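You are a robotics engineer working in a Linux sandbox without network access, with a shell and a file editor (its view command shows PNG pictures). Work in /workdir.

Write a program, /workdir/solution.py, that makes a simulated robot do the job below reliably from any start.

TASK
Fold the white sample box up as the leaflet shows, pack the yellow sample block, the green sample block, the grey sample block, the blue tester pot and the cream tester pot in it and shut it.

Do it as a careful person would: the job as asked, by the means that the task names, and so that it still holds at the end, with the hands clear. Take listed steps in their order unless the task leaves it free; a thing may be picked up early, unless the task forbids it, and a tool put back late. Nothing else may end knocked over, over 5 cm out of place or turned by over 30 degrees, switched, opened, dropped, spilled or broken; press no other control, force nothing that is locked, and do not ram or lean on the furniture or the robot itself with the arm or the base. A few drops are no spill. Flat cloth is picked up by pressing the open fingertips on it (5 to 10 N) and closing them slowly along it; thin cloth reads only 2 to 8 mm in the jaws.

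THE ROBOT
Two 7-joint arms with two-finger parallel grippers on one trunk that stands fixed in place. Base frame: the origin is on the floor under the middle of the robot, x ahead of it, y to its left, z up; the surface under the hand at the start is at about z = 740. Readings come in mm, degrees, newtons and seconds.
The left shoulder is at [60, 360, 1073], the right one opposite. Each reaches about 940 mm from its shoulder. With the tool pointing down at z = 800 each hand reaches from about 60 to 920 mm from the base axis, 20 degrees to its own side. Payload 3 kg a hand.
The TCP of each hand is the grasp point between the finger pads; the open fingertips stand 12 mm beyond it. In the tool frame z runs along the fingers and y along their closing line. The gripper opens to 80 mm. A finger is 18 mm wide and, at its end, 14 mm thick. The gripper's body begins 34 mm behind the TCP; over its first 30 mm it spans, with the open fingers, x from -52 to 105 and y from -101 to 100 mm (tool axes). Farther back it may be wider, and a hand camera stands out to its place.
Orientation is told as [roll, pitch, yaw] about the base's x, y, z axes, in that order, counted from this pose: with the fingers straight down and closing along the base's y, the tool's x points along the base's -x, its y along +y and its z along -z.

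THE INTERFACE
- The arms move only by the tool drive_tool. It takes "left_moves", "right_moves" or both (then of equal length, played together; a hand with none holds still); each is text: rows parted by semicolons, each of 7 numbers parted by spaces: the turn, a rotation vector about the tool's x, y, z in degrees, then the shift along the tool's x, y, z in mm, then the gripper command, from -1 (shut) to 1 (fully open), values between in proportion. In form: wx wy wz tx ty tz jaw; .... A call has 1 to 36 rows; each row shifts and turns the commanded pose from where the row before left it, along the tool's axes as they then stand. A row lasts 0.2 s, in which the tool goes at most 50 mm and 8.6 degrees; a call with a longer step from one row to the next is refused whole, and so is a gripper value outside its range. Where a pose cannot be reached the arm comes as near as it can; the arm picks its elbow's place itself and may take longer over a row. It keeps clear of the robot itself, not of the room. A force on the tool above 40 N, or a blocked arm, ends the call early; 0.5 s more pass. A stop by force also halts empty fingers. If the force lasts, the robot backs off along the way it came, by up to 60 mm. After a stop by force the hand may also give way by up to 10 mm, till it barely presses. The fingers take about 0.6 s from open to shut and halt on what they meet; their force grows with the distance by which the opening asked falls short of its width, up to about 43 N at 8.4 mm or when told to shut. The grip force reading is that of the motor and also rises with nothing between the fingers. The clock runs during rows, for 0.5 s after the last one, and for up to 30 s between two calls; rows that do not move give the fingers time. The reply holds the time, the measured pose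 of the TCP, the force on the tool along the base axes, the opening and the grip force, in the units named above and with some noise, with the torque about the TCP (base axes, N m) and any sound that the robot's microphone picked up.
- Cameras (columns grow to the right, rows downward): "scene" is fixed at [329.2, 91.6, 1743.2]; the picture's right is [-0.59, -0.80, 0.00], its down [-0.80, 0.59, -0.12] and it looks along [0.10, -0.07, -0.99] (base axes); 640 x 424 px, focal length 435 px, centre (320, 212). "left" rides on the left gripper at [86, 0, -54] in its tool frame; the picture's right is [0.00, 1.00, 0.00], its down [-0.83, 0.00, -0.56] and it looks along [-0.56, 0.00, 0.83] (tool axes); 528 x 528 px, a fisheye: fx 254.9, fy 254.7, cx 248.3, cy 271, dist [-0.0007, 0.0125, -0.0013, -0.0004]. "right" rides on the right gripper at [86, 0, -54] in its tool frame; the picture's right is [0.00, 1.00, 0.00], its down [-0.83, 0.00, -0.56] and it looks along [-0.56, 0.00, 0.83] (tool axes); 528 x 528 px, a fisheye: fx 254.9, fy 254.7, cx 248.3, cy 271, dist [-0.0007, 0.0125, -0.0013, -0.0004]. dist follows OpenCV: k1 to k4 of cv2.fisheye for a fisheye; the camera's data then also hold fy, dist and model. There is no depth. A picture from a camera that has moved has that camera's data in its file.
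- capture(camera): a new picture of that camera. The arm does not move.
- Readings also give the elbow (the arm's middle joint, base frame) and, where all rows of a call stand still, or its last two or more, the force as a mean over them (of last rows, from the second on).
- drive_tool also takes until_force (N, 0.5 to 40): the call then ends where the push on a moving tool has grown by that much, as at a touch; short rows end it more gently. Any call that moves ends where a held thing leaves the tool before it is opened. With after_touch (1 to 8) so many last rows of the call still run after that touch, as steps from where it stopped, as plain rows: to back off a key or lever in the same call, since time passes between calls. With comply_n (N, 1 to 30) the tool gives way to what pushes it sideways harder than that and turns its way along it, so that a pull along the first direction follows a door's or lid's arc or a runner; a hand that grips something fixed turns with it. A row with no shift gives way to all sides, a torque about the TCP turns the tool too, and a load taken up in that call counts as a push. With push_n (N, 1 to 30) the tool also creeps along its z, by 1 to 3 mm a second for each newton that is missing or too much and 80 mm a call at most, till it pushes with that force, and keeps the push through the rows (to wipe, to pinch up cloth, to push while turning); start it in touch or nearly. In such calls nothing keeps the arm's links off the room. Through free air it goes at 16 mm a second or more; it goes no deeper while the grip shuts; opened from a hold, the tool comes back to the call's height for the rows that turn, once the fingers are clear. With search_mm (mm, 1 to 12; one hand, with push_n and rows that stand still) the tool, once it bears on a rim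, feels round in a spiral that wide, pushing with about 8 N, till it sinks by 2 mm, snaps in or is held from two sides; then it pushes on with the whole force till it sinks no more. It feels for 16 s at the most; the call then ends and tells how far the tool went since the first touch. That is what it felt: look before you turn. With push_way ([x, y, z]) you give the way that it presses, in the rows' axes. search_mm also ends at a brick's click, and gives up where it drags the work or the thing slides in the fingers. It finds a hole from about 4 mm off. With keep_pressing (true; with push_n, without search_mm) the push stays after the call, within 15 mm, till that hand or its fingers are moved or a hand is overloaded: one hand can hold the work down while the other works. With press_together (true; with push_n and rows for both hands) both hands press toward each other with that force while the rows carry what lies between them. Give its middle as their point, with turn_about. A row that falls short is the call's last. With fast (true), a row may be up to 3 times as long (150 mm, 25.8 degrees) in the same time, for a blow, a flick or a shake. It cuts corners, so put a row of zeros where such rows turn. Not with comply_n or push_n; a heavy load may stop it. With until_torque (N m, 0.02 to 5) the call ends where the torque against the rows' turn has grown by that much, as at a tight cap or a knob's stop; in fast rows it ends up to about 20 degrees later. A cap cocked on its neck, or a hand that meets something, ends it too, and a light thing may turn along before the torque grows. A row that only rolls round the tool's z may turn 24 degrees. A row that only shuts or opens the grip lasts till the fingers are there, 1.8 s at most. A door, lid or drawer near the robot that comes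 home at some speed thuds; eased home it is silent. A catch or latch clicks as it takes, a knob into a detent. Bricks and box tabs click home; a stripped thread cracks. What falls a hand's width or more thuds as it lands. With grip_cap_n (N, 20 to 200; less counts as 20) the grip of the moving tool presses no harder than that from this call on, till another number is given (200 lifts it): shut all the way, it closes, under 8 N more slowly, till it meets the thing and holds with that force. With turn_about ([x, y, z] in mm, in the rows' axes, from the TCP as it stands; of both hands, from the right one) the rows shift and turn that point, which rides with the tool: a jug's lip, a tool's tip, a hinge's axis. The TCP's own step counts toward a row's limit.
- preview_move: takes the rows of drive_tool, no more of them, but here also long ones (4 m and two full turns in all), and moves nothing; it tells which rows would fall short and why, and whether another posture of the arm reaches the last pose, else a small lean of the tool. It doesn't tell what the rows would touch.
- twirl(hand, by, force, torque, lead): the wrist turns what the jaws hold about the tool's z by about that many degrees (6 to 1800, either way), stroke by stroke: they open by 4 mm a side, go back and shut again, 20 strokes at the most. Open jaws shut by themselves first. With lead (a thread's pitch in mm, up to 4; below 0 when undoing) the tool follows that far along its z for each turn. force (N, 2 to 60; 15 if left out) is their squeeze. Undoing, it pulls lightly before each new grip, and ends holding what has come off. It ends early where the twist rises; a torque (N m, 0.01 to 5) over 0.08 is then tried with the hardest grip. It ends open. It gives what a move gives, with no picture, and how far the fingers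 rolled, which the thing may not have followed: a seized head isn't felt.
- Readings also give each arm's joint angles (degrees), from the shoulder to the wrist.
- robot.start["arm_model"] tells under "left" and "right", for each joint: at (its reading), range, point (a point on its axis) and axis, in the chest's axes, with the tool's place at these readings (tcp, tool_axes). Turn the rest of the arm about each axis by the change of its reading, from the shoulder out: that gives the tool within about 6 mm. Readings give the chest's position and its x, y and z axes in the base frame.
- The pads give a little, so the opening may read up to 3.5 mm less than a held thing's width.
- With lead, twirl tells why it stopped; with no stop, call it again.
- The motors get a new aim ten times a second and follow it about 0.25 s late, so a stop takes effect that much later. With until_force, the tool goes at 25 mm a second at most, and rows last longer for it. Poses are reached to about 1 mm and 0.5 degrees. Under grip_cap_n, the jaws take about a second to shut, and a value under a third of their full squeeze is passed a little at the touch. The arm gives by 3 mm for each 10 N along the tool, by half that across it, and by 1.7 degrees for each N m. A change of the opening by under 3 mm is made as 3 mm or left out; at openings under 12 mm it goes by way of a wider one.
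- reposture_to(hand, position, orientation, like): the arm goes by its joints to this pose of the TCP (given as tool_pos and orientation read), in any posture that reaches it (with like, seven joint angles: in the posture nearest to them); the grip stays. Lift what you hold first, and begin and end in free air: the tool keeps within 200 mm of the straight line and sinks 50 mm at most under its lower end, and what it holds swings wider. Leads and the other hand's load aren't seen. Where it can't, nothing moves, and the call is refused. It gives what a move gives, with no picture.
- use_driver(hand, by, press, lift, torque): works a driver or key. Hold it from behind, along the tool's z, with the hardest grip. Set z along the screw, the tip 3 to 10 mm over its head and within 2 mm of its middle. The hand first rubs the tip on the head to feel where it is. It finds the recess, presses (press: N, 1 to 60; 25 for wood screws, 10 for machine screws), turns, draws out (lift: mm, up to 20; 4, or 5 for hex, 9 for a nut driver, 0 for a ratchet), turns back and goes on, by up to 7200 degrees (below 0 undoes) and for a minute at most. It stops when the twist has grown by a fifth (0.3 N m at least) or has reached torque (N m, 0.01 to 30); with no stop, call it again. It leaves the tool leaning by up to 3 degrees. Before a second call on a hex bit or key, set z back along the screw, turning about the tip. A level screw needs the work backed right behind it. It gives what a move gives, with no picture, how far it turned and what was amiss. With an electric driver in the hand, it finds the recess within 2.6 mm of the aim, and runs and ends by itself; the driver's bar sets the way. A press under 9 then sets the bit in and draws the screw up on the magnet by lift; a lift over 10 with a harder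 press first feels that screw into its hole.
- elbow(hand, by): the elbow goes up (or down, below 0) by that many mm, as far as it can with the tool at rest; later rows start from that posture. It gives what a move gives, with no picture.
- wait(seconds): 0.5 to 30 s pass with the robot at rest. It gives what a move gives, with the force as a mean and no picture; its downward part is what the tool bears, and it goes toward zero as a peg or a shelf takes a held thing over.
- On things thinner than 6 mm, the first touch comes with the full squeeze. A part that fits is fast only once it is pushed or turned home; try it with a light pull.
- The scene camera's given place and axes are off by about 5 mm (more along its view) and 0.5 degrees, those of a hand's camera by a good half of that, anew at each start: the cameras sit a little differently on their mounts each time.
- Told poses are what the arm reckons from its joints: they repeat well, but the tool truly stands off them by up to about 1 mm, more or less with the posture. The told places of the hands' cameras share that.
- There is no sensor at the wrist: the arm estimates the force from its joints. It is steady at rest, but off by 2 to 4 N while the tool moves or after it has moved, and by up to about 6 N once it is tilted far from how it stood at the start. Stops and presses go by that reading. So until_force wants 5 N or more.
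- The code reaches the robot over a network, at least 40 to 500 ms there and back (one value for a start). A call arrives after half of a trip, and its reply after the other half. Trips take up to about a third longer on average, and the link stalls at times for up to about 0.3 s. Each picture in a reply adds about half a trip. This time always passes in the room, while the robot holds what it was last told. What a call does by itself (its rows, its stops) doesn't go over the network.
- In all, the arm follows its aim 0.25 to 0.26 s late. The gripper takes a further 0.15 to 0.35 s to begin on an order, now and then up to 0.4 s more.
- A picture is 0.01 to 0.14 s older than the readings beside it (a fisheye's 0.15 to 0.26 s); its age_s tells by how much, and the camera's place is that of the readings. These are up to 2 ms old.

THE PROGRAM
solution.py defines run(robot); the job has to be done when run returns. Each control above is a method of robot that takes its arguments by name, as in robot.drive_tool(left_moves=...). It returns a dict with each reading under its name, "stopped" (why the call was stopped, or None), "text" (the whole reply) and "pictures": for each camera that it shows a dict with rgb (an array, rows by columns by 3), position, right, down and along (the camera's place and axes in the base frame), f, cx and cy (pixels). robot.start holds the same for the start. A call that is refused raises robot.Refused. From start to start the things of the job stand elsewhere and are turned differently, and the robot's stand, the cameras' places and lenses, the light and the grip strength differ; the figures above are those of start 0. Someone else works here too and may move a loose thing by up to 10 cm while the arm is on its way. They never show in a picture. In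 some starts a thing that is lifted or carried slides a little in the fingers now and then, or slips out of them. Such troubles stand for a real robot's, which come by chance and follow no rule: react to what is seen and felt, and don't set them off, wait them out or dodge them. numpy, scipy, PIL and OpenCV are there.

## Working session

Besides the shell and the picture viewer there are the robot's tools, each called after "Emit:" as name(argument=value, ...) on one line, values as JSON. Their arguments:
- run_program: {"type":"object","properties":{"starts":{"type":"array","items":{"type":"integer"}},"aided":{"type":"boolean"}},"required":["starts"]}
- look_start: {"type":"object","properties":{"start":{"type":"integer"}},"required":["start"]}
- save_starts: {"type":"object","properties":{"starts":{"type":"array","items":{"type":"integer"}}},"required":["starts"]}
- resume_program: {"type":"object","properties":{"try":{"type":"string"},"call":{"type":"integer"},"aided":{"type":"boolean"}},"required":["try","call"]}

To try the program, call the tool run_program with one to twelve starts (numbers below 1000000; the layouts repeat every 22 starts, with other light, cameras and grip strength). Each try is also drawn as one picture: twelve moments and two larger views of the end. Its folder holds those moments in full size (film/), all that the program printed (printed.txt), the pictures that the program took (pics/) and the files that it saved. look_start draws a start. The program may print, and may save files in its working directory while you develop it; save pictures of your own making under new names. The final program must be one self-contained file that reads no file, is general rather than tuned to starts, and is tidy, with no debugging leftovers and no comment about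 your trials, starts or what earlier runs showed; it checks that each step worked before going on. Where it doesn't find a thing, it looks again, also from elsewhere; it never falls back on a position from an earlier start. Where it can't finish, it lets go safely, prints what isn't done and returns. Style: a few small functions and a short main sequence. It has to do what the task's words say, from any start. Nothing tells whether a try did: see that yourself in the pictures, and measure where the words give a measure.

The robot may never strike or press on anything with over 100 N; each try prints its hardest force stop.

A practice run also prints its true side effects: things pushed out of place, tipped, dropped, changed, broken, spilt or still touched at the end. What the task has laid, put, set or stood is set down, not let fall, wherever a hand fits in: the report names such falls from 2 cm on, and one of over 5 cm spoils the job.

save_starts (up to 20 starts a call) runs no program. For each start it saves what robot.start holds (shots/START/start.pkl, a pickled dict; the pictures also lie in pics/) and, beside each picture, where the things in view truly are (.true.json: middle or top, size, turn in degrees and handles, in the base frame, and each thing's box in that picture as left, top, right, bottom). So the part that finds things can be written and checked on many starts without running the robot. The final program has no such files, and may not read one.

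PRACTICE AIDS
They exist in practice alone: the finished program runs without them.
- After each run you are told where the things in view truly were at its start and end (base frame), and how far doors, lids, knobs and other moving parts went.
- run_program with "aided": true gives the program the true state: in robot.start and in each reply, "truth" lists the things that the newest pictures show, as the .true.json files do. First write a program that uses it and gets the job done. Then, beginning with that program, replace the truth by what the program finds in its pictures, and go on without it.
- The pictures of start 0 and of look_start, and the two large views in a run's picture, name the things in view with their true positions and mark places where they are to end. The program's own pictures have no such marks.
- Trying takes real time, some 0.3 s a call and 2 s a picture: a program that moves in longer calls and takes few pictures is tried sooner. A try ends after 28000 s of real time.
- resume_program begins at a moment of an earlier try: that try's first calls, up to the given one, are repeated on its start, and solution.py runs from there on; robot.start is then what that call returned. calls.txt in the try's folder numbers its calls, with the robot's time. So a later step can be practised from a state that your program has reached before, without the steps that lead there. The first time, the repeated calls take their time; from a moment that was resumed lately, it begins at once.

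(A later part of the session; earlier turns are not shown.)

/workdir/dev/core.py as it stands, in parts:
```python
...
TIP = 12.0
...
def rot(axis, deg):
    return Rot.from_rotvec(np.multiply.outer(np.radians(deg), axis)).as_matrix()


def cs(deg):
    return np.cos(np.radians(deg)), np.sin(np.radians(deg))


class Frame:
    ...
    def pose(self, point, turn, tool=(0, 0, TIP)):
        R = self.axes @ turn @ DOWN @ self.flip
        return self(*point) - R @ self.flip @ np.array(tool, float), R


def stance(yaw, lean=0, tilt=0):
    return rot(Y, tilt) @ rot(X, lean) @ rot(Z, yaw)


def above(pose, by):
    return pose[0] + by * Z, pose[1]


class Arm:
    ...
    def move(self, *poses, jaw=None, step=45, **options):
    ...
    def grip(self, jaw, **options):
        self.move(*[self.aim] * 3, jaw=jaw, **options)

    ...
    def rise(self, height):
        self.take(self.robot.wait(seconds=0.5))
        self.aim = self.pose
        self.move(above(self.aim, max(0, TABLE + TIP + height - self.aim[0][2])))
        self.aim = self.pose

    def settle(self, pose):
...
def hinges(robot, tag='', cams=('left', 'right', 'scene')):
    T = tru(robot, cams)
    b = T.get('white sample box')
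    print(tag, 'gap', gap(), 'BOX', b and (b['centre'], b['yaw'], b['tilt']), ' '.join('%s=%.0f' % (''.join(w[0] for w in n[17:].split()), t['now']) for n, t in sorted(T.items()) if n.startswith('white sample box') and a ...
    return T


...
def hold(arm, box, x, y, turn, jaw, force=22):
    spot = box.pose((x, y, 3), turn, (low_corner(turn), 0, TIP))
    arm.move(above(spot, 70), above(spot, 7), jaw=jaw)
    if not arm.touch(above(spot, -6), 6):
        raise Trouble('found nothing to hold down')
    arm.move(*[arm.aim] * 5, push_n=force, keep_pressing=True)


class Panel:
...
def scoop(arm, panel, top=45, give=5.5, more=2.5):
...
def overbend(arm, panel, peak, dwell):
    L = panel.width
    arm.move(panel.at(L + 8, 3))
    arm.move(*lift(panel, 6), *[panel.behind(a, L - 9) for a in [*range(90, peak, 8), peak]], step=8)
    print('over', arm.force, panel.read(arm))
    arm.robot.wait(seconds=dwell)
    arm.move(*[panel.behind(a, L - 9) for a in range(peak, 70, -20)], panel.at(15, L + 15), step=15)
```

```bash
cd /workdir; cat dev/t22.py; cat dev/t20.py
```

```text
def run(robot, B=Frame(425.5, -130.5, 0)):
    F, K = Arm(robot, 'right'), Arm(robot, 'left')
    hold(F, B, 0, 147, stance(90), 80, 28)
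    for s in (1, -1):
        K.move(B.pose((s * 120, 280, 70), stance(-90)), jaw=0)
        scoop(K, Panel(B, (s * 77, 240), (s, 0), 38, stance(-90, -8), -3, 0), give=4.5, more=1.5)
        overbend(K, Panel(B, (s * 77, 256), (s, 0), 38, stance(-90, -15), 0, 0), 168, 15)
        K.move(B.pose((s * 60, 280, 70), stance(-90, -15)))
        hinges(robot, 'wing', ('left',))
    K.move(B.pose((0, 345, 70), stance(-90)))
    scoop(K, Panel(B, (0, 281.3), (0, 1), 39, stance(0), -3, 0), give=4.5, more=1.5)
    overbend(K, Panel(B, (0, 281.3), (0, 1), 39, stance(-90, -8), 0, 0, (-9, 0, TIP)), 172, 25)
    K.move(B.pose((0, 400, 150), stance(-90)))
    F.rise(80)
    hinges(robot, 'end')
def tip(B, a, press):
    return B.pose(np.array([0, 81.5, 1.5]) + rot(X, -a) @ [0, -164.5 + press, 12], stance(90, 10), (-9, 0, TIP))
def run(robot, B=Frame(425.5, -130, 0)):
    F, K = Arm(robot, 'right'), Arm(robot, 'left')
    RK = stance(-90, -20)
    K.settle(B.pose((0, 240, 150), RK)); print(K.joints)
    F.settle(above(tip(B, 0, -15), 150)); print(F.joints)
    hold(K, B, 0, 254, RK, 80)
    F.move(above(tip(B, 0, -15), 70), tip(B, 0, -8), jaw=0)
    F.move(tip(B, 0, 4), step=3)
    F.move(*[tip(B, a, 4 if a < 30 else 2) for a in np.linspace(0, 92, 36)[1:]])
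    robot.wait(seconds=20)
    F.move(*[tip(B, a, 1) for a in range(92, 55, -3)], tip(B, 56, -25))
    F.move(B.pose((0, 0, 200), stance(90)), B.pose((0, 140, 200), stance(90)))
    F.settle(B.pose((0, 140, 150), stance(90)))
    hold(F, B, 0, 150, stance(90), 50)
    K.rise(60)
    for s in (1, -1):
        K.move(B.pose((s * 80, 280, 70), RK))
        P = Panel(B, (s * 77, 254), (s, 0), 38, RK)
        scoop(K, P)
        hinges(robot, 'scooped', ('left',))
        overbend(K, P, 165, 15)
        K.move(B.pose((s * 40, 280, 70), RK))
        hinges(robot, 'wing', ('left',))
    K.move(B.pose((30, 330, 120), stance(-90)))
    F.rise(5); F.move(above(F.aim, 40), step=3)
    hinges(robot, 'end')
```

```bash
cd /workdir; cat dev/t23.py; echo ------; cat dev/base.py; echo ------; cat dev/fold.py; echo -----; cat dev/t12.py; echo ----; cat dev/mock.py; cat dev/dry.py
```

```text
def trial(arm, panel, give, speed, zz, top=14):
    L = panel.width
    arm.move(panel.at(L + 7, 50), jaw=panel.jaw); arm.move(panel.at(L + 7, 5)); arm.move(panel.at(L + 7, zz), step=2)
    z0 = panel.read(arm)[1]
    aim = L + 1.5 - give
    for _ in range(3):
        arm.move(panel.at(aim, zz), step=3)
        e = panel.read(arm)[0]
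        if abs(e - aim - give) < .7: break
        aim -= 1.1 * (give - e + aim)
    pre = e - aim
    u = panel.box.axes @ panel.out
    f = arm.force @ u
    def arc(a):
        c, s = cs(a)
        return panel.at(e - L + (L - pre) * c, zz + (L - pre + pre * c) * s)
    A = np.degrees(np.arange(1, 200) * speed / L)
    A = A[A < top + np.degrees(2 / L)]
    arm.move(*[arc(a) for a in A])
    f2 = arm.force.copy(); z1 = panel.read(arm)[1]
    T = tru(arm.robot, (arm.name,))
    w = max(t['now'] for n, t in T.items() if 'wing' in n or 'flap' in n)
    arm.move(panel.at(L + 8, 9), panel.at(L + 8, 50), step=15)
    return 'z0 %.1f e %.1f pre %.1f f %.0f>%.0f fz %.0f z1 %.1f ang %.0f slip %.1f' % (z0, e, pre, f, f2 @ u, f2[2], z1, w, z1 - z0 - L * cs(w)[1])
def run(robot, B=Frame(425.5, -130.5, 0)):
    F, K = Arm(robot, 'right'), Arm(robot, 'left')
    hold(F, B, 0, 144, stance(90), 80, 28)
    for lean, wedge, jaw, give, speed, zz in ((0, 1.8, 80, 4.5, 3, -1), (0, 1.8, 80, 4.5, 1.2, -1), (-4, 1.8, 80, 4.5, 3, -1), (-4, 1.8, 80, 4.5, 1.2, -1), (-12, 1.8, 80, 4.5, 1.2, -1), (0, 1.8, 80, 3, 1.2, -1), (0, 1.8, 80, 6.5, 1.2, -1),
            (0, 0, 0, 4.5, 1.2, -1), (0, -4, 0, 4.5, 1.2, -1), (0, -4, 0, 4.5, 3, -1), (-10, -4, 0, 4.5, 1.2, -1), (-10, -4, 0, 3, 1.2, -1)):
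        print(lean, wedge, jaw, give, speed, *[trial(K, Panel(B, (s * 77, 250), (s, 0), 38, stance(-90, lean), wedge, jaw), give, speed, zz) for s in (1, -1)], sep=' | ')
    hinges(robot, 'end', ('left',))
------
import numpy as np
import cv2
from scipy.spatial.transform import Rotation as Rot

DOWN = np.diag([-1.0, 1.0, -1.0])
QUIET = False
HANDS = ('left', 'right')
np.set_printoptions(precision=1, suppress=True, linewidth=200)


def rot(axis, deg):
    return Rot.from_rotvec(np.asarray(axis, float) * np.radians(deg)).as_matrix()


def ori(rpy):
    return Rot.from_euler('xyz', rpy, degrees=True).as_matrix() @ DOWN

X, Y, Z = np.eye(3)

class Rig:
    def __init__(self, robot):
        self.robot = robot
        self.last = robot.start
        self.cmd = {h: self.pose(h) for h in HANDS}
        self.jaw = {h: robot.start[h + '_gripper_width'] for h in HANDS}

    def pose(self, h):
        return np.array(self.last[h + '_tool_pos'], float), ori(self.last[h + '_orientation'])

    def force(self, h):
        return np.array(self.last[h + '_wrist_force'])

    def rows(self, h, path, step, turn):
        p0, R0 = self.cmd[h]
        out = []
        for p, R in path:
            p = np.asarray(p, float)
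            R = R0 if R is None else R
            rv = Rot.from_matrix(R0.T @ R).as_rotvec()
            n = int(max(1, np.ceil(np.linalg.norm(p - p0) / step), np.ceil(np.degrees(np.linalg.norm(rv)) / turn)))
            Rk = R0
            for k in range(n):
                out.append(list(np.degrees(rv) / n) + list(Rk.T @ (p - p0) / n) + [min(1, self.jaw[h] / 40 - 1)])
                Rk = Rk @ Rot.from_rotvec(rv / n).as_matrix()
            p0, R0 = p, R
        self.cmd[h] = p0, R0
        return out

    def path(self, h, path, jaw=None, step=45, turn=8, **kw):
        if jaw is not None:
            self.jaw[h] = jaw
        rows = self.rows(h, path, step, turn)
        for i in range(0, len(rows), 36):
            txt = ';'.join(' '.join('%.3f' % v for v in r) for r in rows[i:i + 36])
            self.last = self.robot.drive_tool(**{h + '_moves': txt}, **kw)
            for l in self.last['text'].split('\n'):
                if not l.startswith(('left_', 'right_', 'time_s', 'chest', 'left joints', 'right joints', 'stops so')) and 'as much as was asked' not in l:
                    QUIET or print('  >>', l)
            if self.last['stopped']:
                self.cmd[h] = self.pose(h)
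                break
        return self.last

    def go(self, h, p, R=None, **kw):
        return self.path(h, [(p, R)], **kw)

    def say(self, h, tag='', B=None):
        p, R = self.pose(h)
        f = self.force(h)
        if B is not None:
            p, f = B.R.T @ (p - B.o), B.R.T @ f
        print(tag, h[0], 'p', p, 'F', f, 'w', self.last[h + '_gripper_width'], 'g', self.last[h + '_finger_force'], [l for l in self.last['text'].split('\n') if 'sound' in l.lower() or 'heard' in l.lower()] or '')


class Frame:
    def __init__(self, x, y, yaw):
        self.o = np.array([x, y, 740.0])
        self.R = rot(Z, yaw)

    def __call__(self, x, y, z):
        return self.o + self.R @ np.array([x, y, z], float)


def tbox(r):
    for t in r['truth']:
        if t['name'] == 'white sample box':
            return Frame(t['centre'][0], t['centre'][1], t['yaw'])


def hinges(g, tag='', cams=('scene',)):
    T = {}
    for c in cams:
        r = g.robot.capture(camera=c)
        T.update({t['name']: t for t in r['truth']})
    b = T.get('white sample box')
    print(tag, 'BOX', b and (b['centre'], b['yaw'], b['tilt']), ' '.join('%s=%.0f' % (''.join(w[0] for w in n[17:].split()), t['now']) for n, t in T.items() if n.startswith('white sample box') and abs(t.get('now', 0)) > .5))
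    return T


def H(B, yaw, lx=0, ly=0):
    return B.R @ rot(Y, ly) @ rot(X, lx) @ rot(Z, yaw) @ DOWN


def at(pt, R, off):
    return np.asarray(pt) - R @ np.asarray(off, float)


def pick_posture(h, p, R, ey):
    Q = postures(h, np.array(p, float), R)
    E = frames(Q)[1][0]
    margin = np.minimum(Q - LIM[:, 0], LIM[:, 1] - Q).min(1)
    return Q[np.argmin(np.abs(E[:, 1] + ey) + 1000 * (E[:, 2] < 1100) + 1000 * (Q[:, 5] < 5) + 1000 * (np.abs(Q[:, 4]) > 120) + 20 * np.maximum(0, 12 - margin))]


def repo(g, h, p, R, ey=400):
    q = pick_posture(h, p, R, ey)
    g.last = g.robot.reposture_to(hand=h, position=list(map(float, p)), orientation=Rot.from_matrix(R @ DOWN).as_euler('xyz', degrees=True).tolist(), like=q.tolist())
    g.cmd[h] = np.array(p, float), R
    g.cmd[h] = g.pose(h)


def armgap(g):
    A, ra, na = spheres('left', np.array(g.last['left_joint angles'])); Bq, rb, nb = spheres('right', np.array(g.last['right_joint angles']))
    return round((np.linalg.norm(A[0][:, None] - Bq[0][None], axis=2) - ra[:, None] - rb[None]).min())
------
from math import sin, cos, radians


def cs(a):
    return cos(radians(a)), sin(radians(a))


class Crease:
    """Finger poses in the upright plane across a crease."""
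    def __init__(self, B, x, y, out, R):
        self.o, self.u, self.R = B(x, y, 0), B.R @ np.array([*out, 0.0]), R
        self.off = np.array([9 * np.sign(round(-R[2, 0], 3)), -14 * np.sign(R[:, 1] @ self.u), 12])

    def at(self, u, z):
        return self.o + self.u * u + Z * z - self.R @ self.off, self.R

    def arc(self, a, r, back=0):
        c, s = cs(a)
        return self.at(r * c + back * s, 1.5 + r * s - back * c)

    def read(self, g, h):
        p, R = g.pose(h)
        d = p + R @ self.off - self.o
        return d @ self.u, d[2]


def hold(g, h, p, R, jaw, force=28, z=3):
    off = np.array([9 * np.sign(round(-R[2, 0], 3)), 0, 12])
    g.go(h, at(p + Z * 70, R, off), R, jaw=jaw)
    g.go(h, at(p + Z * (z + 6), R, off))
    g.go(h, at(p + Z * (z - 6), R, off), until_force=6, step=2)
    g.path(h, [g.cmd[h]] * 5, push_n=force, keep_pressing=True)


def rise(g, h, z=70):
    p, R = g.pose(h)
    g.cmd[h] = p, R
    g.go(h, [p[0], p[1], 752 + z + 8])
    g.cmd[h] = g.pose(h)


def scoop(g, h, C, L, top=45, give=5.5):
    g.path(h, [C.at(L + 8, 65), C.at(L + 8, 5)], jaw=0)
    g.go(h, *C.at(L + 8, -4), until_force=5, step=2)
    z0 = C.read(g, h)[1]
    aim = L - give - 1
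    for _ in range(4):
        g.go(h, *C.at(aim, z0 - 1.5), step=4)
        e = C.read(g, h)[0]
        if e - aim > give - .5:
            break
        aim -= 1.3 * (give - e + aim)
    pre = e - aim + 2
    e += 2
    f = g.force(h) @ C.u
    def arc(a):
        c, s = cs(a)
        return C.at(e - L + (L - pre) * c, z0 + (L - pre + pre * c) * s)
    A = np.degrees(np.cumsum([1.6, 2.4] + [3.3] * 60) / L)
    g.path(h, [arc(a) for a in A[A < top + 2]])
    c, s = cs(top)
    print('scoop z0 %.1f edge %.1f pre %.1f f %.1f end %.1f' % (z0, e, pre, f, g.force(h) @ (C.u * c + Z * s)))
    g.path(h, [C.at((L + 6) * c, (L + 6) * s), C.at(L + 8, (L + 6) * s)], step=10)


def lift(C, L, low, end=80):
    way = [C.at(L + 8, 2)]
    for a in range(10, end + 1, 7):
        c, s = cs(a)
        way.append(C.at((L - 4) * c, max(2, (L - 3) * s - low - 5 * a / 90)))
    return way


def overbend(g, h, C, L, peak, dwell):
    way = lift(C, L, 6)
    g.go(h, *way[0], jaw=0)
    way += [C.arc(a, L - 9, 1.5) for a in [*range(90, peak, 8), peak]]
    g.path(h, way, step=8)
    print('over', g.force(h))
    g.robot.wait(seconds=dwell)
    g.path(h, [C.arc(a, L - 9, 1.5) for a in range(peak, 70, -20)] + [C.at(15, L + 15)], step=15)


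def grip(g, h, width, **kw):
    g.path(h, [g.cmd[h]] * 3, jaw=width, **kw)


def ear(g, h, B, sx, sy, peak=146, tilt=82):
    r = 40 if sy < 0 else 36
    def P(a, up=41):
        T = rot(Y, sx * (90 - tilt)) @ rot(Z, sx * sy * a)
        return B(*(np.array([sx * 81.5, sy * 78.3, 1.5]) + T @ [0, sy * r, up])), B.R @ T @ rot(Z, -90 * sx * sy) @ DOWN
    g.path(h, [(P(0, 90)[0], H(B, 0)), P(0, 90), P(0)], jaw=50, turn=8.5)
    grip(g, h, 0, grip_cap_n=20)
    w = g.last[h + '_gripper_width']
    g.path(h, [P(a) for a in np.linspace(0, peak, 20)[1:]])
    print('ear w', w, g.last[h + '_gripper_width'], g.force(h), g.last[h + '_ft_torque'], 'q7', g.last[h + '_joint angles'][6])
    g.robot.wait(seconds=10)
    g.path(h, [P(a) for a in np.linspace(peak, 85, 9)[1:]])
    grip(g, h, 25)
    g.go(h, *P(85, 90))


def front(g, F, K, B, x=45):
    R = H(B, 180)
    C = Crease(B, x, -81.5, (0, -1), R)
    g.go(F, *C.at(115, 80), jaw=0)
    scoop(g, F, C, 101, top=45, give=5)
    hinges(g, 'scooped', ALL)
    way = lift(C, 101, 10, 87)
    g.go(F, *way[0])
    g.path(F, way, step=12)
    hinges(g, 'up %s gap %d' % (g.force(F), armgap(g)), ALL)
    def edge(a, r=33):
        c, s = cs(a)
        c2, s2 = cs(2 * a)
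        return -81.5 + 6.6 * s + r * s2 - 1.5 * c2, 48.8 + 6.6 * c + r * c2 + 1.5 * s2
    g.path(F, [(B(x, edge(a)[0] - 14, edge(a)[1] + 12), R) for a in range(0, 40, 5)], step=8)
    hinges(g, 'over %s' % g.force(F), ALL)
    y, z = edge(35)
    for w in (16, 32, 50):
        g.path(F, [(B(x, y - 14 - w / 2, z + 12), R)] * 3, jaw=w)
    hinges(g, 'open %s' % g.force(F), ALL)
    for a, w in ((42, 50), (48, 52), (54, 51), (60, 41), (66, 35), (72, 29), (78, 22), (84, 15), (88, 8)):
        y, z = edge(a)
        g.path(F, [(B(x, y - w / 2, z + 12), R)] * 3, jaw=w)
        hinges(g, 'a %d %s w %.1f' % (a, g.force(F), g.last[F + '_gripper_width']), (F,))
    g.path(F, [(B(x, -78.2, 29), R)] * 3, jaw=0, grip_cap_n=200); g.say(F, 'squeeze', B)
    hinges(g, 'shut', ALL)
    grip(g, F, 60)
    g.go(F, B(x, -100, 150))
    hinges(g, 'free', ALL)
-----
ALL = ('left', 'right', 'scene')
def run(robot):
    g = Rig(robot)
    B = tbox(robot.start)
    F, K = 'right', 'left'
    RF, RK = H(B, 90, 15), H(B, -90, -5)
    repo(g, K, B(0, 120, 200), RK, 450)
    repo(g, F, B(100, -100, 200), RF, 450)
    for s in (1, -1):
        hold(g, K, B(-34 * s, 57, 0), RK, 64)
        g.go(F, B(s * 130, -70, 80))
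        C = Crease(B, s * 81.5, -28, (s, 0), RF)
        scoop(g, F, C, 47)
        overbend(g, F, C, 47, 153, 28)
        g.go(F, B(s * 100, -90, 90))
        rise(g, K)
        hinges(g, 'side gap %d' % armgap(g), ('left', 'scene'))
    hold(g, K, B(0, 255, 0), H(B, -90, -10), 80)
    for sy in (-1, 1):
        for sx in (1, -1):
            ear(g, F, B, sx, sy)
    g.go(F, B(0, -200, 150), H(B, 90))
    rise(g, K)
    hinges(g, 'end', ALL)
----
"""Kinematic stand-in for the robot: follows rows by pseudo-inverse, records clearances."""
import sys, inspect, numpy as np
sys.path[:0]=['/workdir/dev']
from scipy.spatial.transform import Rotation as Rot
from ik import frames, postures, spheres, LIM, mir
DOWN=np.diag([-1.,1,-1])
BOXES=[((-24,-102,-100),(24,102,-34),'body'),((-52,-16,-86),(-22,16,-44),'block'),((22,-22,-80),(105,22,-34),'cam'),((-30,-90,-175),(30,0,-120),'grip')]
def boxpts(lo,hi,s=22):
    ax=[np.linspace(a,b,max(2,int((b-a)/s)+2)) for a,b in zip(lo,hi)]
    P=np.stack(np.meshgrid(*ax),-1).reshape(-1,3); return P[((P==lo)|(P==hi)).sum(1)>=2]
PTS=[boxpts(np.array(a),np.array(b)) for a,b,_ in BOXES]; PN=sum([[n]*len(p) for p,(_,_,n) in zip(PTS,BOXES)],[]); PTS=np.vstack(PTS)
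def rx(a,k):
    c,s=np.cos(np.radians(a)),np.sin(np.radians(a))
    return np.array([[c,0,s],[0,1,0],[-s,0,c]]) if k==1 else np.array([[c,-s,0],[s,c,0],[0,0,1]])
OFF=[(0,0,0),(0,0,0),(0,0,0),(82.5,0,316),(-82.5,0,384),(0,0,0),(-88,0,0)]
def fkj(q):
    R=np.eye(3); p=np.array([60,-360,1073.]); A=[];O=[]
    for i,k in enumerate((2,1,2,1,2,1,2)):
        p=p+R@OFF[i]; A.append(R[:,k]); O.append(p); R=R@rx(q[i],k)
    p=p+R[:,2]*207; A=np.array(A)
    return p,R,np.vstack([np.cross(A,p-np.array(O)).T/1000,A.T])
def follow(q,p,R):
    q=q.copy()
    for _ in range(30):
        p0,R0,J=fkj(q); e=np.r_[(p-p0)/1000,Rot.from_matrix(R@R0.T).as_rotvec()]
        if np.abs(e[:3]).max()<2e-4 and np.abs(e[3:]).max()<1e-3: return q,0
        for _ in range(3):
            d=np.degrees(J.T@np.linalg.solve(J@J.T+1e-5*np.eye(6),e)); d*=min(1,4/np.abs(d).max())
            bad=((q+d<LIM[:,0])|(q+d>LIM[:,1]))
            if not bad.any(): break
            J[:,bad]=0
        q=np.clip(q+d,LIM[:,0],LIM[:,1])
    return q,np.linalg.norm(e[:3])*1000+np.degrees(np.linalg.norm(e[3:]))
def shape(h,q):
    p,R,_=fkj(q); M=mir(h); C,r,n=spheres(h,q)
    return dict(p=M@p,R=M@R,C=C[0],r=r,n=n,P=(p+PTS@R.T)@M)
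def boxd(s,P):
    L=(P-s['p'])@s['R']; D=[]
    for lo,hi,_ in BOXES:
        d=np.maximum(lo-L,L-hi); D.append(np.linalg.norm(np.maximum(d,0),axis=1)+np.minimum(d.max(1),0))
    return np.array(D)
def clear(a,b):
    out=[]; D=np.linalg.norm(a['C'][:,None]-b['C'][None],axis=2)-a['r'][:,None]-b['r']
    i,j=np.unravel_index(D.argmin(),D.shape); arm=(D.min(),a['n'][i]+'/'+b['n'][j])
    for s,t in ((a,b),(b,a)):
        for D,nm in ((boxd(s,t['C'])-t['r'],t['n']),(boxd(s,t['P']),PN)):
            i,j=np.unravel_index(D.argmin(),D.shape); out.append((D.min(),BOXES[i][2]+'/'+nm[j]))
    return arm,min(out)
def leafd(s,leaf):
    (cx,cy),yaw=leaf; R=rx(yaw,2); P=np.vstack([s['C'],s['P'],s['p']]); r=np.r_[s['r'],np.zeros(len(PTS)),12]
    L=(P-[cx,cy,740])@R   # front foot at local y=-96, leaning back to y=+34 at z=265
    u=np.array([0,130,265])/295.2; n=np.array([0,-265,130])/295.2; L=L-[0,-96,0]
    d=np.stack([np.abs(L[:,0])-210,np.abs(L@u-147.6)-147.6,np.abs(L@n+4)-4],1)
    D=np.linalg.norm(np.maximum(d,0),axis=1)+np.minimum(d.max(1),0)-r; i=D.argmin()
    return D[i],(s['n']+PN+['tcp'])[i]
class Mock:
    class Refused(Exception): pass
    def __init__(s,ql,qr,leaf=None,depth=1):
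        s.q={'left':np.array(ql,float),'right':np.array(qr,float)}; s.w={'left':80,'right':80}; s.leaf=leaf; s.rec={}; s.depth=depth
        s.sh={h:shape(h,s.q[h]) for h in s.q}; s.cmd={h:s.pose(h) for h in s.q}; s.start=s.reply()
    def pose(s,h):
        p,R,_=fkj(s.q[h]); M=mir(h); return M@p,M@R@M
    def reply(s,stopped=None):
        r={'stopped':stopped,'text':'','time_s':0,'truth':[],'pictures':{}}
        for h in s.q:
            p,R=s.pose(h); r.update({h+'_tool_pos':p.tolist(),h+'_orientation':Rot.from_matrix(R@DOWN).as_euler('xyz',degrees=True).tolist(),h+'_wrist_force':[0,0,0],h+'_ft_torque':[0,0,0],h+'_gripper_width':s.w[h],h+'_joint angles':s.q[h].tolist(),h+'_finger_force':0})
        return r
    def tag(s):
        f=sys._getframe(); st=[]
        while f:
            if f.f_code.co_filename=='sol': st.append(f)
            f=f.f_back
        st=st[::-1]; d=min(s.depth,len(st)-1)
        return '%s:%d %s'%(st[d-1].f_code.co_name,st[d-1].f_lineno,st[d].f_code.co_name)
    def check(s,h,tag,err=0):
        s.sh[h]=shape(h,s.q[h]); q=s.q[h]; arm,hand=clear(s.sh['left'],s.sh['right']); R=s.rec.setdefault(tag,{})
        E=frames(q)[1][0][0]
        v={'arm':arm,'hand':hand,'lim':(np.minimum(q-LIM[:,0],LIM[:,1]-q).min(),h[0]+str(np.minimum(q-LIM[:,0],LIM[:,1]-q).argmin()+1)),'q4':(q[3],h[0]),'q6':(abs(q[5]) if abs(q[4])<45 else 45,h[0]),'err':(-err,h[0]),'ey'+h[0]:(E[1],'')}
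        if s.leaf: d,n=leafd(s.sh[h],s.leaf); v['leaf']=(d,h[0]+n)
        for k,x in v.items():
            if k not in R or x[0]<R[k][0]: R[k]=x
    def drive_tool(s,left_moves=None,right_moves=None,until_force=None,**kw):
        tag=s.tag()
        for h,txt in (('left',left_moves),('right',right_moves)):
            if not txt: continue
            rows=[list(map(float,r.split())) for r in txt.split(';')]; assert len(rows)<=36
            for i,v in enumerate(rows):
                assert np.linalg.norm(v[:3])<=8.6 and np.linalg.norm(v[3:6])<=50,v
                p,R=s.cmd[h]; s.w[h]=max(3,(v[6]+1)*40)
                if not any(v[:6]): continue
                p,R=s.cmd[h]=p+R@v[3:6],R@Rot.from_rotvec(v[:3],degrees=True).as_matrix(); M=mir(h)
                s.q[h],err=follow(s.q[h],M@p,M@R@M); s.check(h,tag,err)
                if until_force and i>=len(rows)*.55: s.cmd[h]=s.pose(h); return s.reply('touch')
        return s.reply()
    def reposture_to(s,hand,position,orientation,like):
        R=Rot.from_euler('xyz',orientation,degrees=True).as_matrix()@DOWN; Q=postures(hand,np.array(position),R,1); tag=s.tag()
        if not len(Q): s.check(hand,tag,999); s.cmd[hand]=np.array(position),R; return s.reply()
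        q0,q1=s.q[hand],Q[np.linalg.norm(Q-like,axis=1).argmin()]
        for t in np.linspace(0,1,10)[1:]:
            s.q[hand]=q0+(q1-q0)*t; s.check(hand,tag)
        s.cmd[hand]=s.pose(hand); return s.reply()
    def wait(s,seconds): return s.reply()
    def capture(s,camera): return s.reply()
    def report(s,all=False):
        LIMS={'arm':20,'hand':8,'lim':5,'q4':35,'q6':8,'err':-.5,'leaf':15,'eyl':-430,'eyr':-560}
        for tag,R in s.rec.items():
            t=' '.join('%s %d %s'%(k,*v)+';' for k,v in R.items() if all or v[0]<LIMS[k])
            if t: print('  ',tag,'|',t)
def load(path='/workdir/solution.py'):
    G={'print':lambda *a,**k:None,'open':lambda *a:open('/dev/null','w')}; exec(compile(open(path).read(),'sol','exec'),G); return G
    
_load=load
def load(path='/workdir/solution.py'):
    G=_load(path); rd=G['Panel'].read
    G['Panel'].read=lambda s,arm:(max(rd(s,arm)[0],s.width+1),0.)
    return G
import sys; sys.path[:0]=['dev']
from mock import *
G=load(); import glob
d=eval(open(glob.glob('runs/%s*/log.txt'%sys.argv[1])[0]).readlines()[-1])[2]
m=Mock(d[2],d[6],((800,0),-90)); G['run'](m); m.report()
```

View /workdir/start0/pics/000_scene.png

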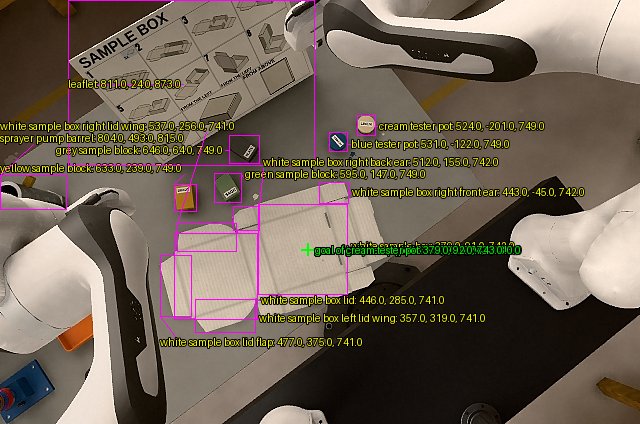

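```bash
cd /workdir
cat > dev/t24.py <<'E'
def run(robot, B=Frame(425.5, -130.5, 0)):
    F, K = Arm(robot, 'right'), Arm(robot, 'left')
    hold(F, B, 0, 147, stance(90), 80, 28)
    K.settle(B.pose((0, 345, 90), stance(0)))
    scoop(K, Panel(B, (0, 281.3), (0, 1), 39, stance(0), -3, 0), give=4.5, more=1.5)
    overbend(K, Panel(B, (0, 281.3), (0, 1), 39, stance(-90, -8), 0, 0, (-9, 0, TIP)), 172, 25)
    K.move(B.pose((0, 320, 90), stance(-90)))
    for s in (1, -1):
        F.rise(10)
        hold(F, B, -10 * s, 147, stance(90), 70, 28)
        K.move(B.pose((s * 120, 280, 80), stance(-90)), jaw=0)
        scoop(K, Panel(B, (s * 77, 240), (s, 0), 38, stance(-90, -8), -3, 0), give=4.5, more=1.5)
        overbend(K, Panel(B, (s * 77, 248), (s, 0), 38, stance(-90, -15), 0, 0), 162, 15)
        K.move(B.pose((s * 60, 280, 80), stance(-90, -15)))
        hinges(robot, 'wing', ('left',))
    K.settle(B.pose((0, 420, 150), stance(-90)))
    F.rise(80)
    hinges(robot, 'end')
E
./mk t24; python3 dev/dry.py 033
```

```text
   run:256 settle | eyl -589 ;
   run:257 scoop | eyl -572 ;
   run:258 overbend | eyl -594 ;
   run:259 move | eyl -571 ;
   run:263 move | eyl -578 ;
   run:264 scoop | eyl -542 ;
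   run:265 overbend | eyl -547 ;
   run:266 move | eyl -581 ;
   run:268 settle | eyl -646 ;
```

Emit:
resume_program(try="033_start4", call=212, aided=true)

```text
start 4: the program ran to its end; ended at 672 s after 69 calls; force stops 0; side effects: none; picture: runs/039_start4/film.png
truly, at the start (base frame, mm): white sample box middle [427.0, 6.0, 742.0], turned -2.0 degrees; yellow sample block middle [610.0, 242.0, 749.0], turned 153.0 degrees; white sample box inside top [427.0, 8.0, 743.0], turned -2.0 degrees; green sample block middle [634.0, 125.0, 749.0], turned -52.0 degrees; grey sample block middle [612.0, -97.0, 749.0], turned 76.0 degrees; blue tester pot middle [544.0, -192.0, 749.0], turned -110.0 degrees; cream tester pot middle [615.0, -207.0, 749.0], turned 18.0 degrees; white sample box right lid wing middle [531.0, 210.0, 741.0], turned to 0.0 degrees (shut 90.0, open 0.0); white sample box lid middle [435.0, 211.0, 741.0], turned to 0.1 degrees (shut 90.0, open 0.0); white sample box right back ear middle [536.0, 106.0, 742.0], turned to -0.0 degrees (shut 90.0, open 0.0); white sample box lid flap middle [440.0, 306.0, 741.0], turned to -0.0 degrees (shut 90.0, open 0.0); white sample box back wall middle [431.0, 111.0, 742.0], turned to -0.1 degrees (shut 90.0, open 0.0); white sample box left lid wing middle [341.0, 218.0, 741.0], turned to 0.0 degrees (shut 90.0, open 0.0); white sample box left back ear middle [326.0, 115.0, 742.0], turned to -0.0 degrees (shut 90.0, open 0.0); white sample box right side middle [532.0, 1.0, 742.0], turned to -0.0 degrees (shut 90.0, open 0.0); white sample box right front ear middle [527.0, -106.0, 742.0], turned to 0.0 degrees (shut 90.0, open 0.0)
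truly, at the end (base frame, mm): white sample box middle [427.0, -111.0, 794.0], turned 0.0 degrees; yellow sample block middle [612.0, 334.0, 749.0], turned -180.0 degrees; white sample box inside top [427.0, -109.0, 794.0], turned 0.0 degrees; green sample block middle [634.0, 125.0, 749.0], turned -52.0 degrees; grey sample block middle [612.0, -97.0, 749.0], turned 76.0 degrees; cream tester pot middle [615.0, -207.0, 749.0], turned 18.0 degrees; white sample box back wall middle [427.0, -25.0, 742.0], turned to 40.2 degrees (shut 90.0, open 0.0); white sample box right back ear middle [483.0, -35.0, 761.0], turned to 85.1 degrees (shut 90.0, open 0.0); white sample box lid middle [428.0, 75.0, 742.0], turned to -0.0 degrees (shut 90.0, open 0.0); white sample box left back ear middle [372.0, -34.0, 761.0], turned to 85.7 degrees (shut 90.0, open 0.0); white sample box right lid wing middle [504.0, 77.0, 760.0], turned to 93.7 degrees (shut 90.0, open 0.0); white sample box right side middle [509.0, -97.0, 812.0], turned to 88.6 degrees (shut 90.0, open 0.0); white sample box left lid wing middle [333.0, 78.0, 745.0], turned to 10.5 degrees (shut 90.0, open 0.0); white sample box left side middle [345.0, -96.0, 812.0], turned to 88.6 degrees (shut 90.0, open 0.0); white sample box lid flap middle [429.0, 147.0, 760.0], turned to 103.1 degrees (shut 90.0, open 0.0); orange scrap tray middle [540.0, 480.0, 752.0], turned -90.0 degrees
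truly, parts that move: white sample box right lid wing turns from 90 (shut) to 0 (open) degrees: 0 at the start, 0 to 156.4 on the way, 93.7 at the end; white sample box lid turns from 90 (shut) to 0 (open) degrees: 0.1 at the start, -0.1 to 0.1 on the way, -0 at the end; white sample box right back ear turns from 90 (shut) to 0 (open) degrees: -0 at the start, -0 to 85.2 on the way, 85.1 at the end; white sample box lid flap turns from 90 (shut) to 0 (open) degrees: -0 at the start, -0 to 171.3 on the way, 103.1 at the end; white sample box back wall turns from 90 (shut) to 0 (open) degrees: -0.1 at the start, -0.1 to 40.4 on the way, 40.2 at the end; white sample box left lid wing turns from 90 (shut) to 0 (open) degrees: 0 at the start, 0 to 11.3 on the way, 10.5 at the end; white sample box left back ear turns from 90 (shut) to 0 (open) degrees: -0 at the start, -0 to 85.7 on the way, 85.7 at the end; white sample box right side turns from 90 (shut) to 0 (open) degrees: -0 at the start, -0 to 88.6 on the way, 88.6 at the end
scoop z0 0.1 edge 36.9 pre 4.5 f 13.2 > [-3.  11.  -2.5] gap 69 BOX ([426.0, -113.0, 794.0], 0.0, 40) bw=40 fw=90 lbe=86 ls=89 lf=14 rbe=85 rs=89
   end 8.6 gap 63 BOX ([426.0, -113.0, 794.0], 0.0, 40) bw=40 fw=90 lbe=86 ls=89 lf=42 rbe=85 rs=89
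over [2.1 0.7 2.8] (np.float64(-28.38247371214527), np.float64(7.269341083741665))
scoop z0 -0.1 edge 37.6 pre 3.9 f 17.2 > [13.5 -0.3 -5.2] gap 69 BOX ([427.0, -112.0, 794.0], 1.0, 40) bw=40 fw=90 lbe=86 ls=89 lf=103 rbe=85 rlw=14 rs=89
   end 4.9 gap 66 BOX ([427.0, -112.0, 794.0], 1.0, 40) bw=40 fw=90 lbe=86 ls=89 lf=103 rbe=85 rlw=42 rs=89
over [ 2.2 -1.   3.7] (np.float64(-27.469272445513184), np.float64(13.855934324458303))
wing gap 88 BOX ([427.0, -111.0, 794.0], 1.0, 40) bw=40 fw=90 lbe=86 ls=89 lf=103 rbe=85 rlw=94 rs=89
scoop z0 0.1 edge 39.8 pre 3.9 f 6.1 > [-4.5  0.5 -4.2] gap 73 BOX ([427.0, -111.0, 794.0], 0.0, 40) bw=40 fw=90 lbe=86 llw=11 ls=89 lf=103 rbe=85 rlw=94 rs=89
   end -0.6 gap 69 BOX ([427.0, -111.0, 794.0], 0.0, 40) bw=40 fw=90 lbe=86 llw=5 ls=89 lf=103 rbe=85 rlw=94 rs=89
over [ 0.7 -2.5  0.4] (np.float64(-26.340363317175502), np.float64(10.803138341289696))
wing gap 93 BOX ([427.0, -111.0, 794.0], 0.0, 40) bw=40 fw=90 lbe=86 llw=10 ls=89 lf=103 rbe=85 rlw=94 rs=89
end gap 178 BOX ([427.0, -111.0, 794.0], 0.0, 40) bw=40 lbe=86 llw=10 ls=89 lf=103 rbe=85 rlw=94 rs=89
```

```bash
cd /workdir; grep scoop -A1 runs/038_start4/printed.txt | cut -c1-110; python3 - <<'E'
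import numpy as np
L=[eval(l) for l in open('runs/039_start4/log.txt')]
for n,t,d in L[-32:-8]:
    if n=='left': print(n,round(t),np.round(np.array(d[0])-[425.5,-130.5,752],1),d[1],np.round(d[2]).astype(int),d[3],'|',d[7], np.round(np.array(d[4])-[425.5,-130.5,752],1))
E
```

```text
scoop z0 -0.1 edge 37.5 pre 4.3 f 13.5 > [12.9  1.8 -5.3] gap 61 BOX ([427.0, -111.0, 794.0], 1.0, 40) bw=40 f
   end 5.7 gap 58 BOX ([427.0, -111.0, 794.0], 1.0, 40) bw=40 fw=90 lbe=86 ls=89 rbe=85 rlw=42 rs=89
--
scoop z0 0.0 edge 38.5 pre 4.4 f 12.1 > [-7.3  4.  -3.8] gap 62 BOX ([427.0, -111.0, 794.0], 0.0, 40) bw=40 fw
   end 3.4 gap 59 BOX ([427.0, -111.0, 794.0], 0.0, 40) bw=40 fw=90 lbe=86 llw=37 ls=89 rbe=85 rlw=91 rs=89
--
    scoop(K, Panel(B, (0, 281.3), (0, 1), 39, stance(0), -3, 0), give=4.5, more=1.5)
    ~~~~~^^^^^^^^^^^^^^^^^^^^^^^^^^^^^^^^^^^^^^^^^^^^^^^^^^^^^^^^^^^^^^^^^^^^^^^^^^^
  File "solution.py", line 175, in scoop
    arm.move(panel.at(L + 7, 60), jaw=panel.jaw)
left 578 [134.3 232.7   6.8] [3.0, -7.9, -90.3] [-37  65  60 119 -80  44 -18] [0.6, -2.1, 0.0] | [-4.3, -9.4, 29.0] [-10.4 147.    2.9]
left 579 [135.3 233.8   1.7] [3.0, -7.9, -90.3] [-37  65  59 119 -80  44 -18] [3.0, -2.0, 1.1] | [-3.5, -9.1, 27.8] [-10.4 147.    2.9]
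left 581 [128.5 233.6   2. ] [3.4, -7.9, -90.2] [-38  65  60 120 -81  44 -17] [14.3, -3.8, 2.3] | [-3.7, -8.9, 28.0] [-10.4 147.1   2.9]
left 582 [127.8 234.3   1.8] [3.5, -7.9, -90.2] [-38  65  59 120 -82  44 -17] [17.2, -2.7, 2.2] | [-4.2, -8.3, 27.9] [-10.6 147.4   2.9]
left 584 [124.9 236.2  11. ] [3.5, -7.8, -90.2] [-38  64  60 122 -81  44 -17] [13.5, -0.3, -5.2] | [-3.8, -5.1, 27.5] [-11.4 148.    2.8]
left 587 [116.5 236.   27.7] [3.4, -7.7, -90.3] [-40  62  62 124 -79  44 -17] [9.6, 2.8, -2.6] | [-3.5, -5.1, 27.2] [-11.4 148.    2.8]
left 588 [135.4 233.7  32.8] [3.0, -7.9, -90.3] [-40  63  63 121 -77  46 -20] [1.5, -2.9, -1.8] | [-3.4, -4.8, 26.5] [-11.4 148.    2.8]
left 589 [136.1 242.4   5.4] [0.1, -15.1, -90.3] [-42  69  61 120 -76  41 -26] [0.8, -2.5, 0.3] | [-3.2, -6.4, 27.6] [-11.4 148.    2.8]
left 594 [ 63.5 243.2  15.8] [0.1, -15.0, -90.1] [-47  64  62 132 -82  38 -16] [2.2, -1.0, 3.7] | [-2.8, -4.7, 26.9] [-11.4 148.2   2.8]
left 612 [105.  243.6  55.5] [0.1, -15.0, -90.2] [-48  64  67 128 -74  43 -23] [1.8, -1.7, -1.2] | [-3.0, -4.3, 26.8] [-11.4 148.2   2.8]
left 614 [ 59.4 284.1  78.8] [0.2, -15.0, -90.2] [-60  59  72 140 -74  41 -24] [3.3, -1.6, -2.3] | [-3.4, -6.0, 30.2] [-11.4 148.2   2.8]
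left 624 [-121.   281.6   79. ] [0.3, -0.1, -89.9] [-64  15  91 167 -49  20 -16] [1.3, -1.4, -1.5] | [-3.0, -10.2, 28.0] [  9.7 145.7   3.1]
left 625 [-136.4  234.4   61.1] [-2.9, -8.2, -89.6] [-31  17  62 164 -46   9 -15] [2.8, 0.0, 0.5] | [-3.0, -8.3, 25.2] [  9.7 145.7   3.1]
left 626 [-136.8  234.     5.6] [-2.9, -8.3, -89.7] [  2  26  24 155 -78   2  12] [1.4, -2.0, -1.1] | [-4.5, -9.0, 28.3] [  9.7 145.7   3.1]
left 627 [-136.8  234.5    1.9] [-2.7, -8.1, -89.7] [  4  26  22 154 -80   1  15] [0.7, 0.6, 5.7] | [-3.6, -9.6, 28.3] [  9.7 145.7   3.1]
left 629 [-130.6  234.9    2. ] [-3.1, -8.1, -89.7] [  2  27  24 154 -76   2  10] [-7.6, 0.0, 8.2] | [-3.0, -9.2, 27.6] [  9.7 145.7   3.1]
left 630 [-130.1  234.8    2. ] [-3.0, -8.1, -89.7] [  2  27  24 154 -77   2  10] [-6.1, 0.4, 7.5] | [-3.1, -9.3, 27.8] [  9.7 145.7   3.1]
left 632 [-127.4  235.2    9.8] [-3.3, -8.0, -89.6] [ -3  26  29 156 -70   4   4] [-4.5, 0.5, -4.2] | [-2.2, -8.4, 27.8] [ 10.4 145.9   2.9]
left 635 [-117.7  234.6   27. ] [-2.9, -8.2, -89.7] [-12  23  38 158 -61   6  -5] [1.1, -2.2, 0.2] | [-1.5, -7.5, 27.2] [ 10.6 146.1   2.9]
```

```bash
cd /workdir; tail -2 runs/039_start4/calls.txt | cut -c1-100
cat > dev/t25.py <<'E'
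def tipped(B, a, point, lean):
    return B.pose(np.array([0, 81.5, 1.5]) + rot(X, -a) @ (np.array(point) - [0, 81.5, 1.5]), stance(90, lean))
def lidp(B, a, r=138, lean=-15):
    if a <= 90:
        c, s = cs(a); y, z = 81.5 + (r + 47) * c + 2 * s, 1.5 + (r + 47) * s - 2 * c
    else:
        c, s = cs(a); y, z = 81.5 + r * c + 2 * s, 48.3 + r * s - 2 * c
    return B.pose((0, y, z), stance(-90, lean), (-9, 0, TIP))
def run(robot, B=Frame(426, -130.5, 0)):
    F, K = Arm(robot, 'right'), Arm(robot, 'left')
    s = -1
    hold(F, B, -10 * s, 147, stance(90), 70, 28)
    K.move(B.pose((-40, 400, 150), stance(-90, -8)))
    K.settle(B.pose((s * 120, 245, 80), stance(-90, -8))); print(K.joints)
    scoop(K, Panel(B, (s * 77, 240), (s, 0), 38, stance(-90, -8), -3, 0), give=4.5, more=1.5); print(K.joints)
    overbend(K, Panel(B, (s * 77, 248), (s, 0), 38, stance(-90, -15), 0, 0), 162, 15)
    K.move(B.pose((s * 60, 280, 80), stance(-90, -15)))
    K.settle(B.pose((0, 360, 150), stance(-90)))
    F.rise(80)
    hinges(robot, 'wing')
    P = (81.5, -45, 28)
    F.move(B.pose((0, 140, 200), stance(90)), above(tipped(B, 40, P, -15), 80), tipped(B, 40, P, -15), jaw=40)
    F.grip(0, grip_cap_n=20); print('w', F.width)
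    F.move(*[tipped(B, a, P, 25 - a) for a in range(38, -1, -2)]); print(F.force)
    F.grip(40)
    F.rise(80)
    hinges(robot, 'down')
E
./mk t25; python3 dev/dry.py 039
```

```text
280 671.1 s capture
281 671.5 s capture
   run:265 move | eyl -683 ;
   run:266 settle | eyl -678 ;
   run:267 scoop | eyl -515 ;
   run:268 overbend | eyl -524 ;
   run:269 move | eyl -556 ;
   run:270 settle | eyl -622 ;
   run:276 move | eyr -599 ;
   run:278 rise | eyr -605 ;
```

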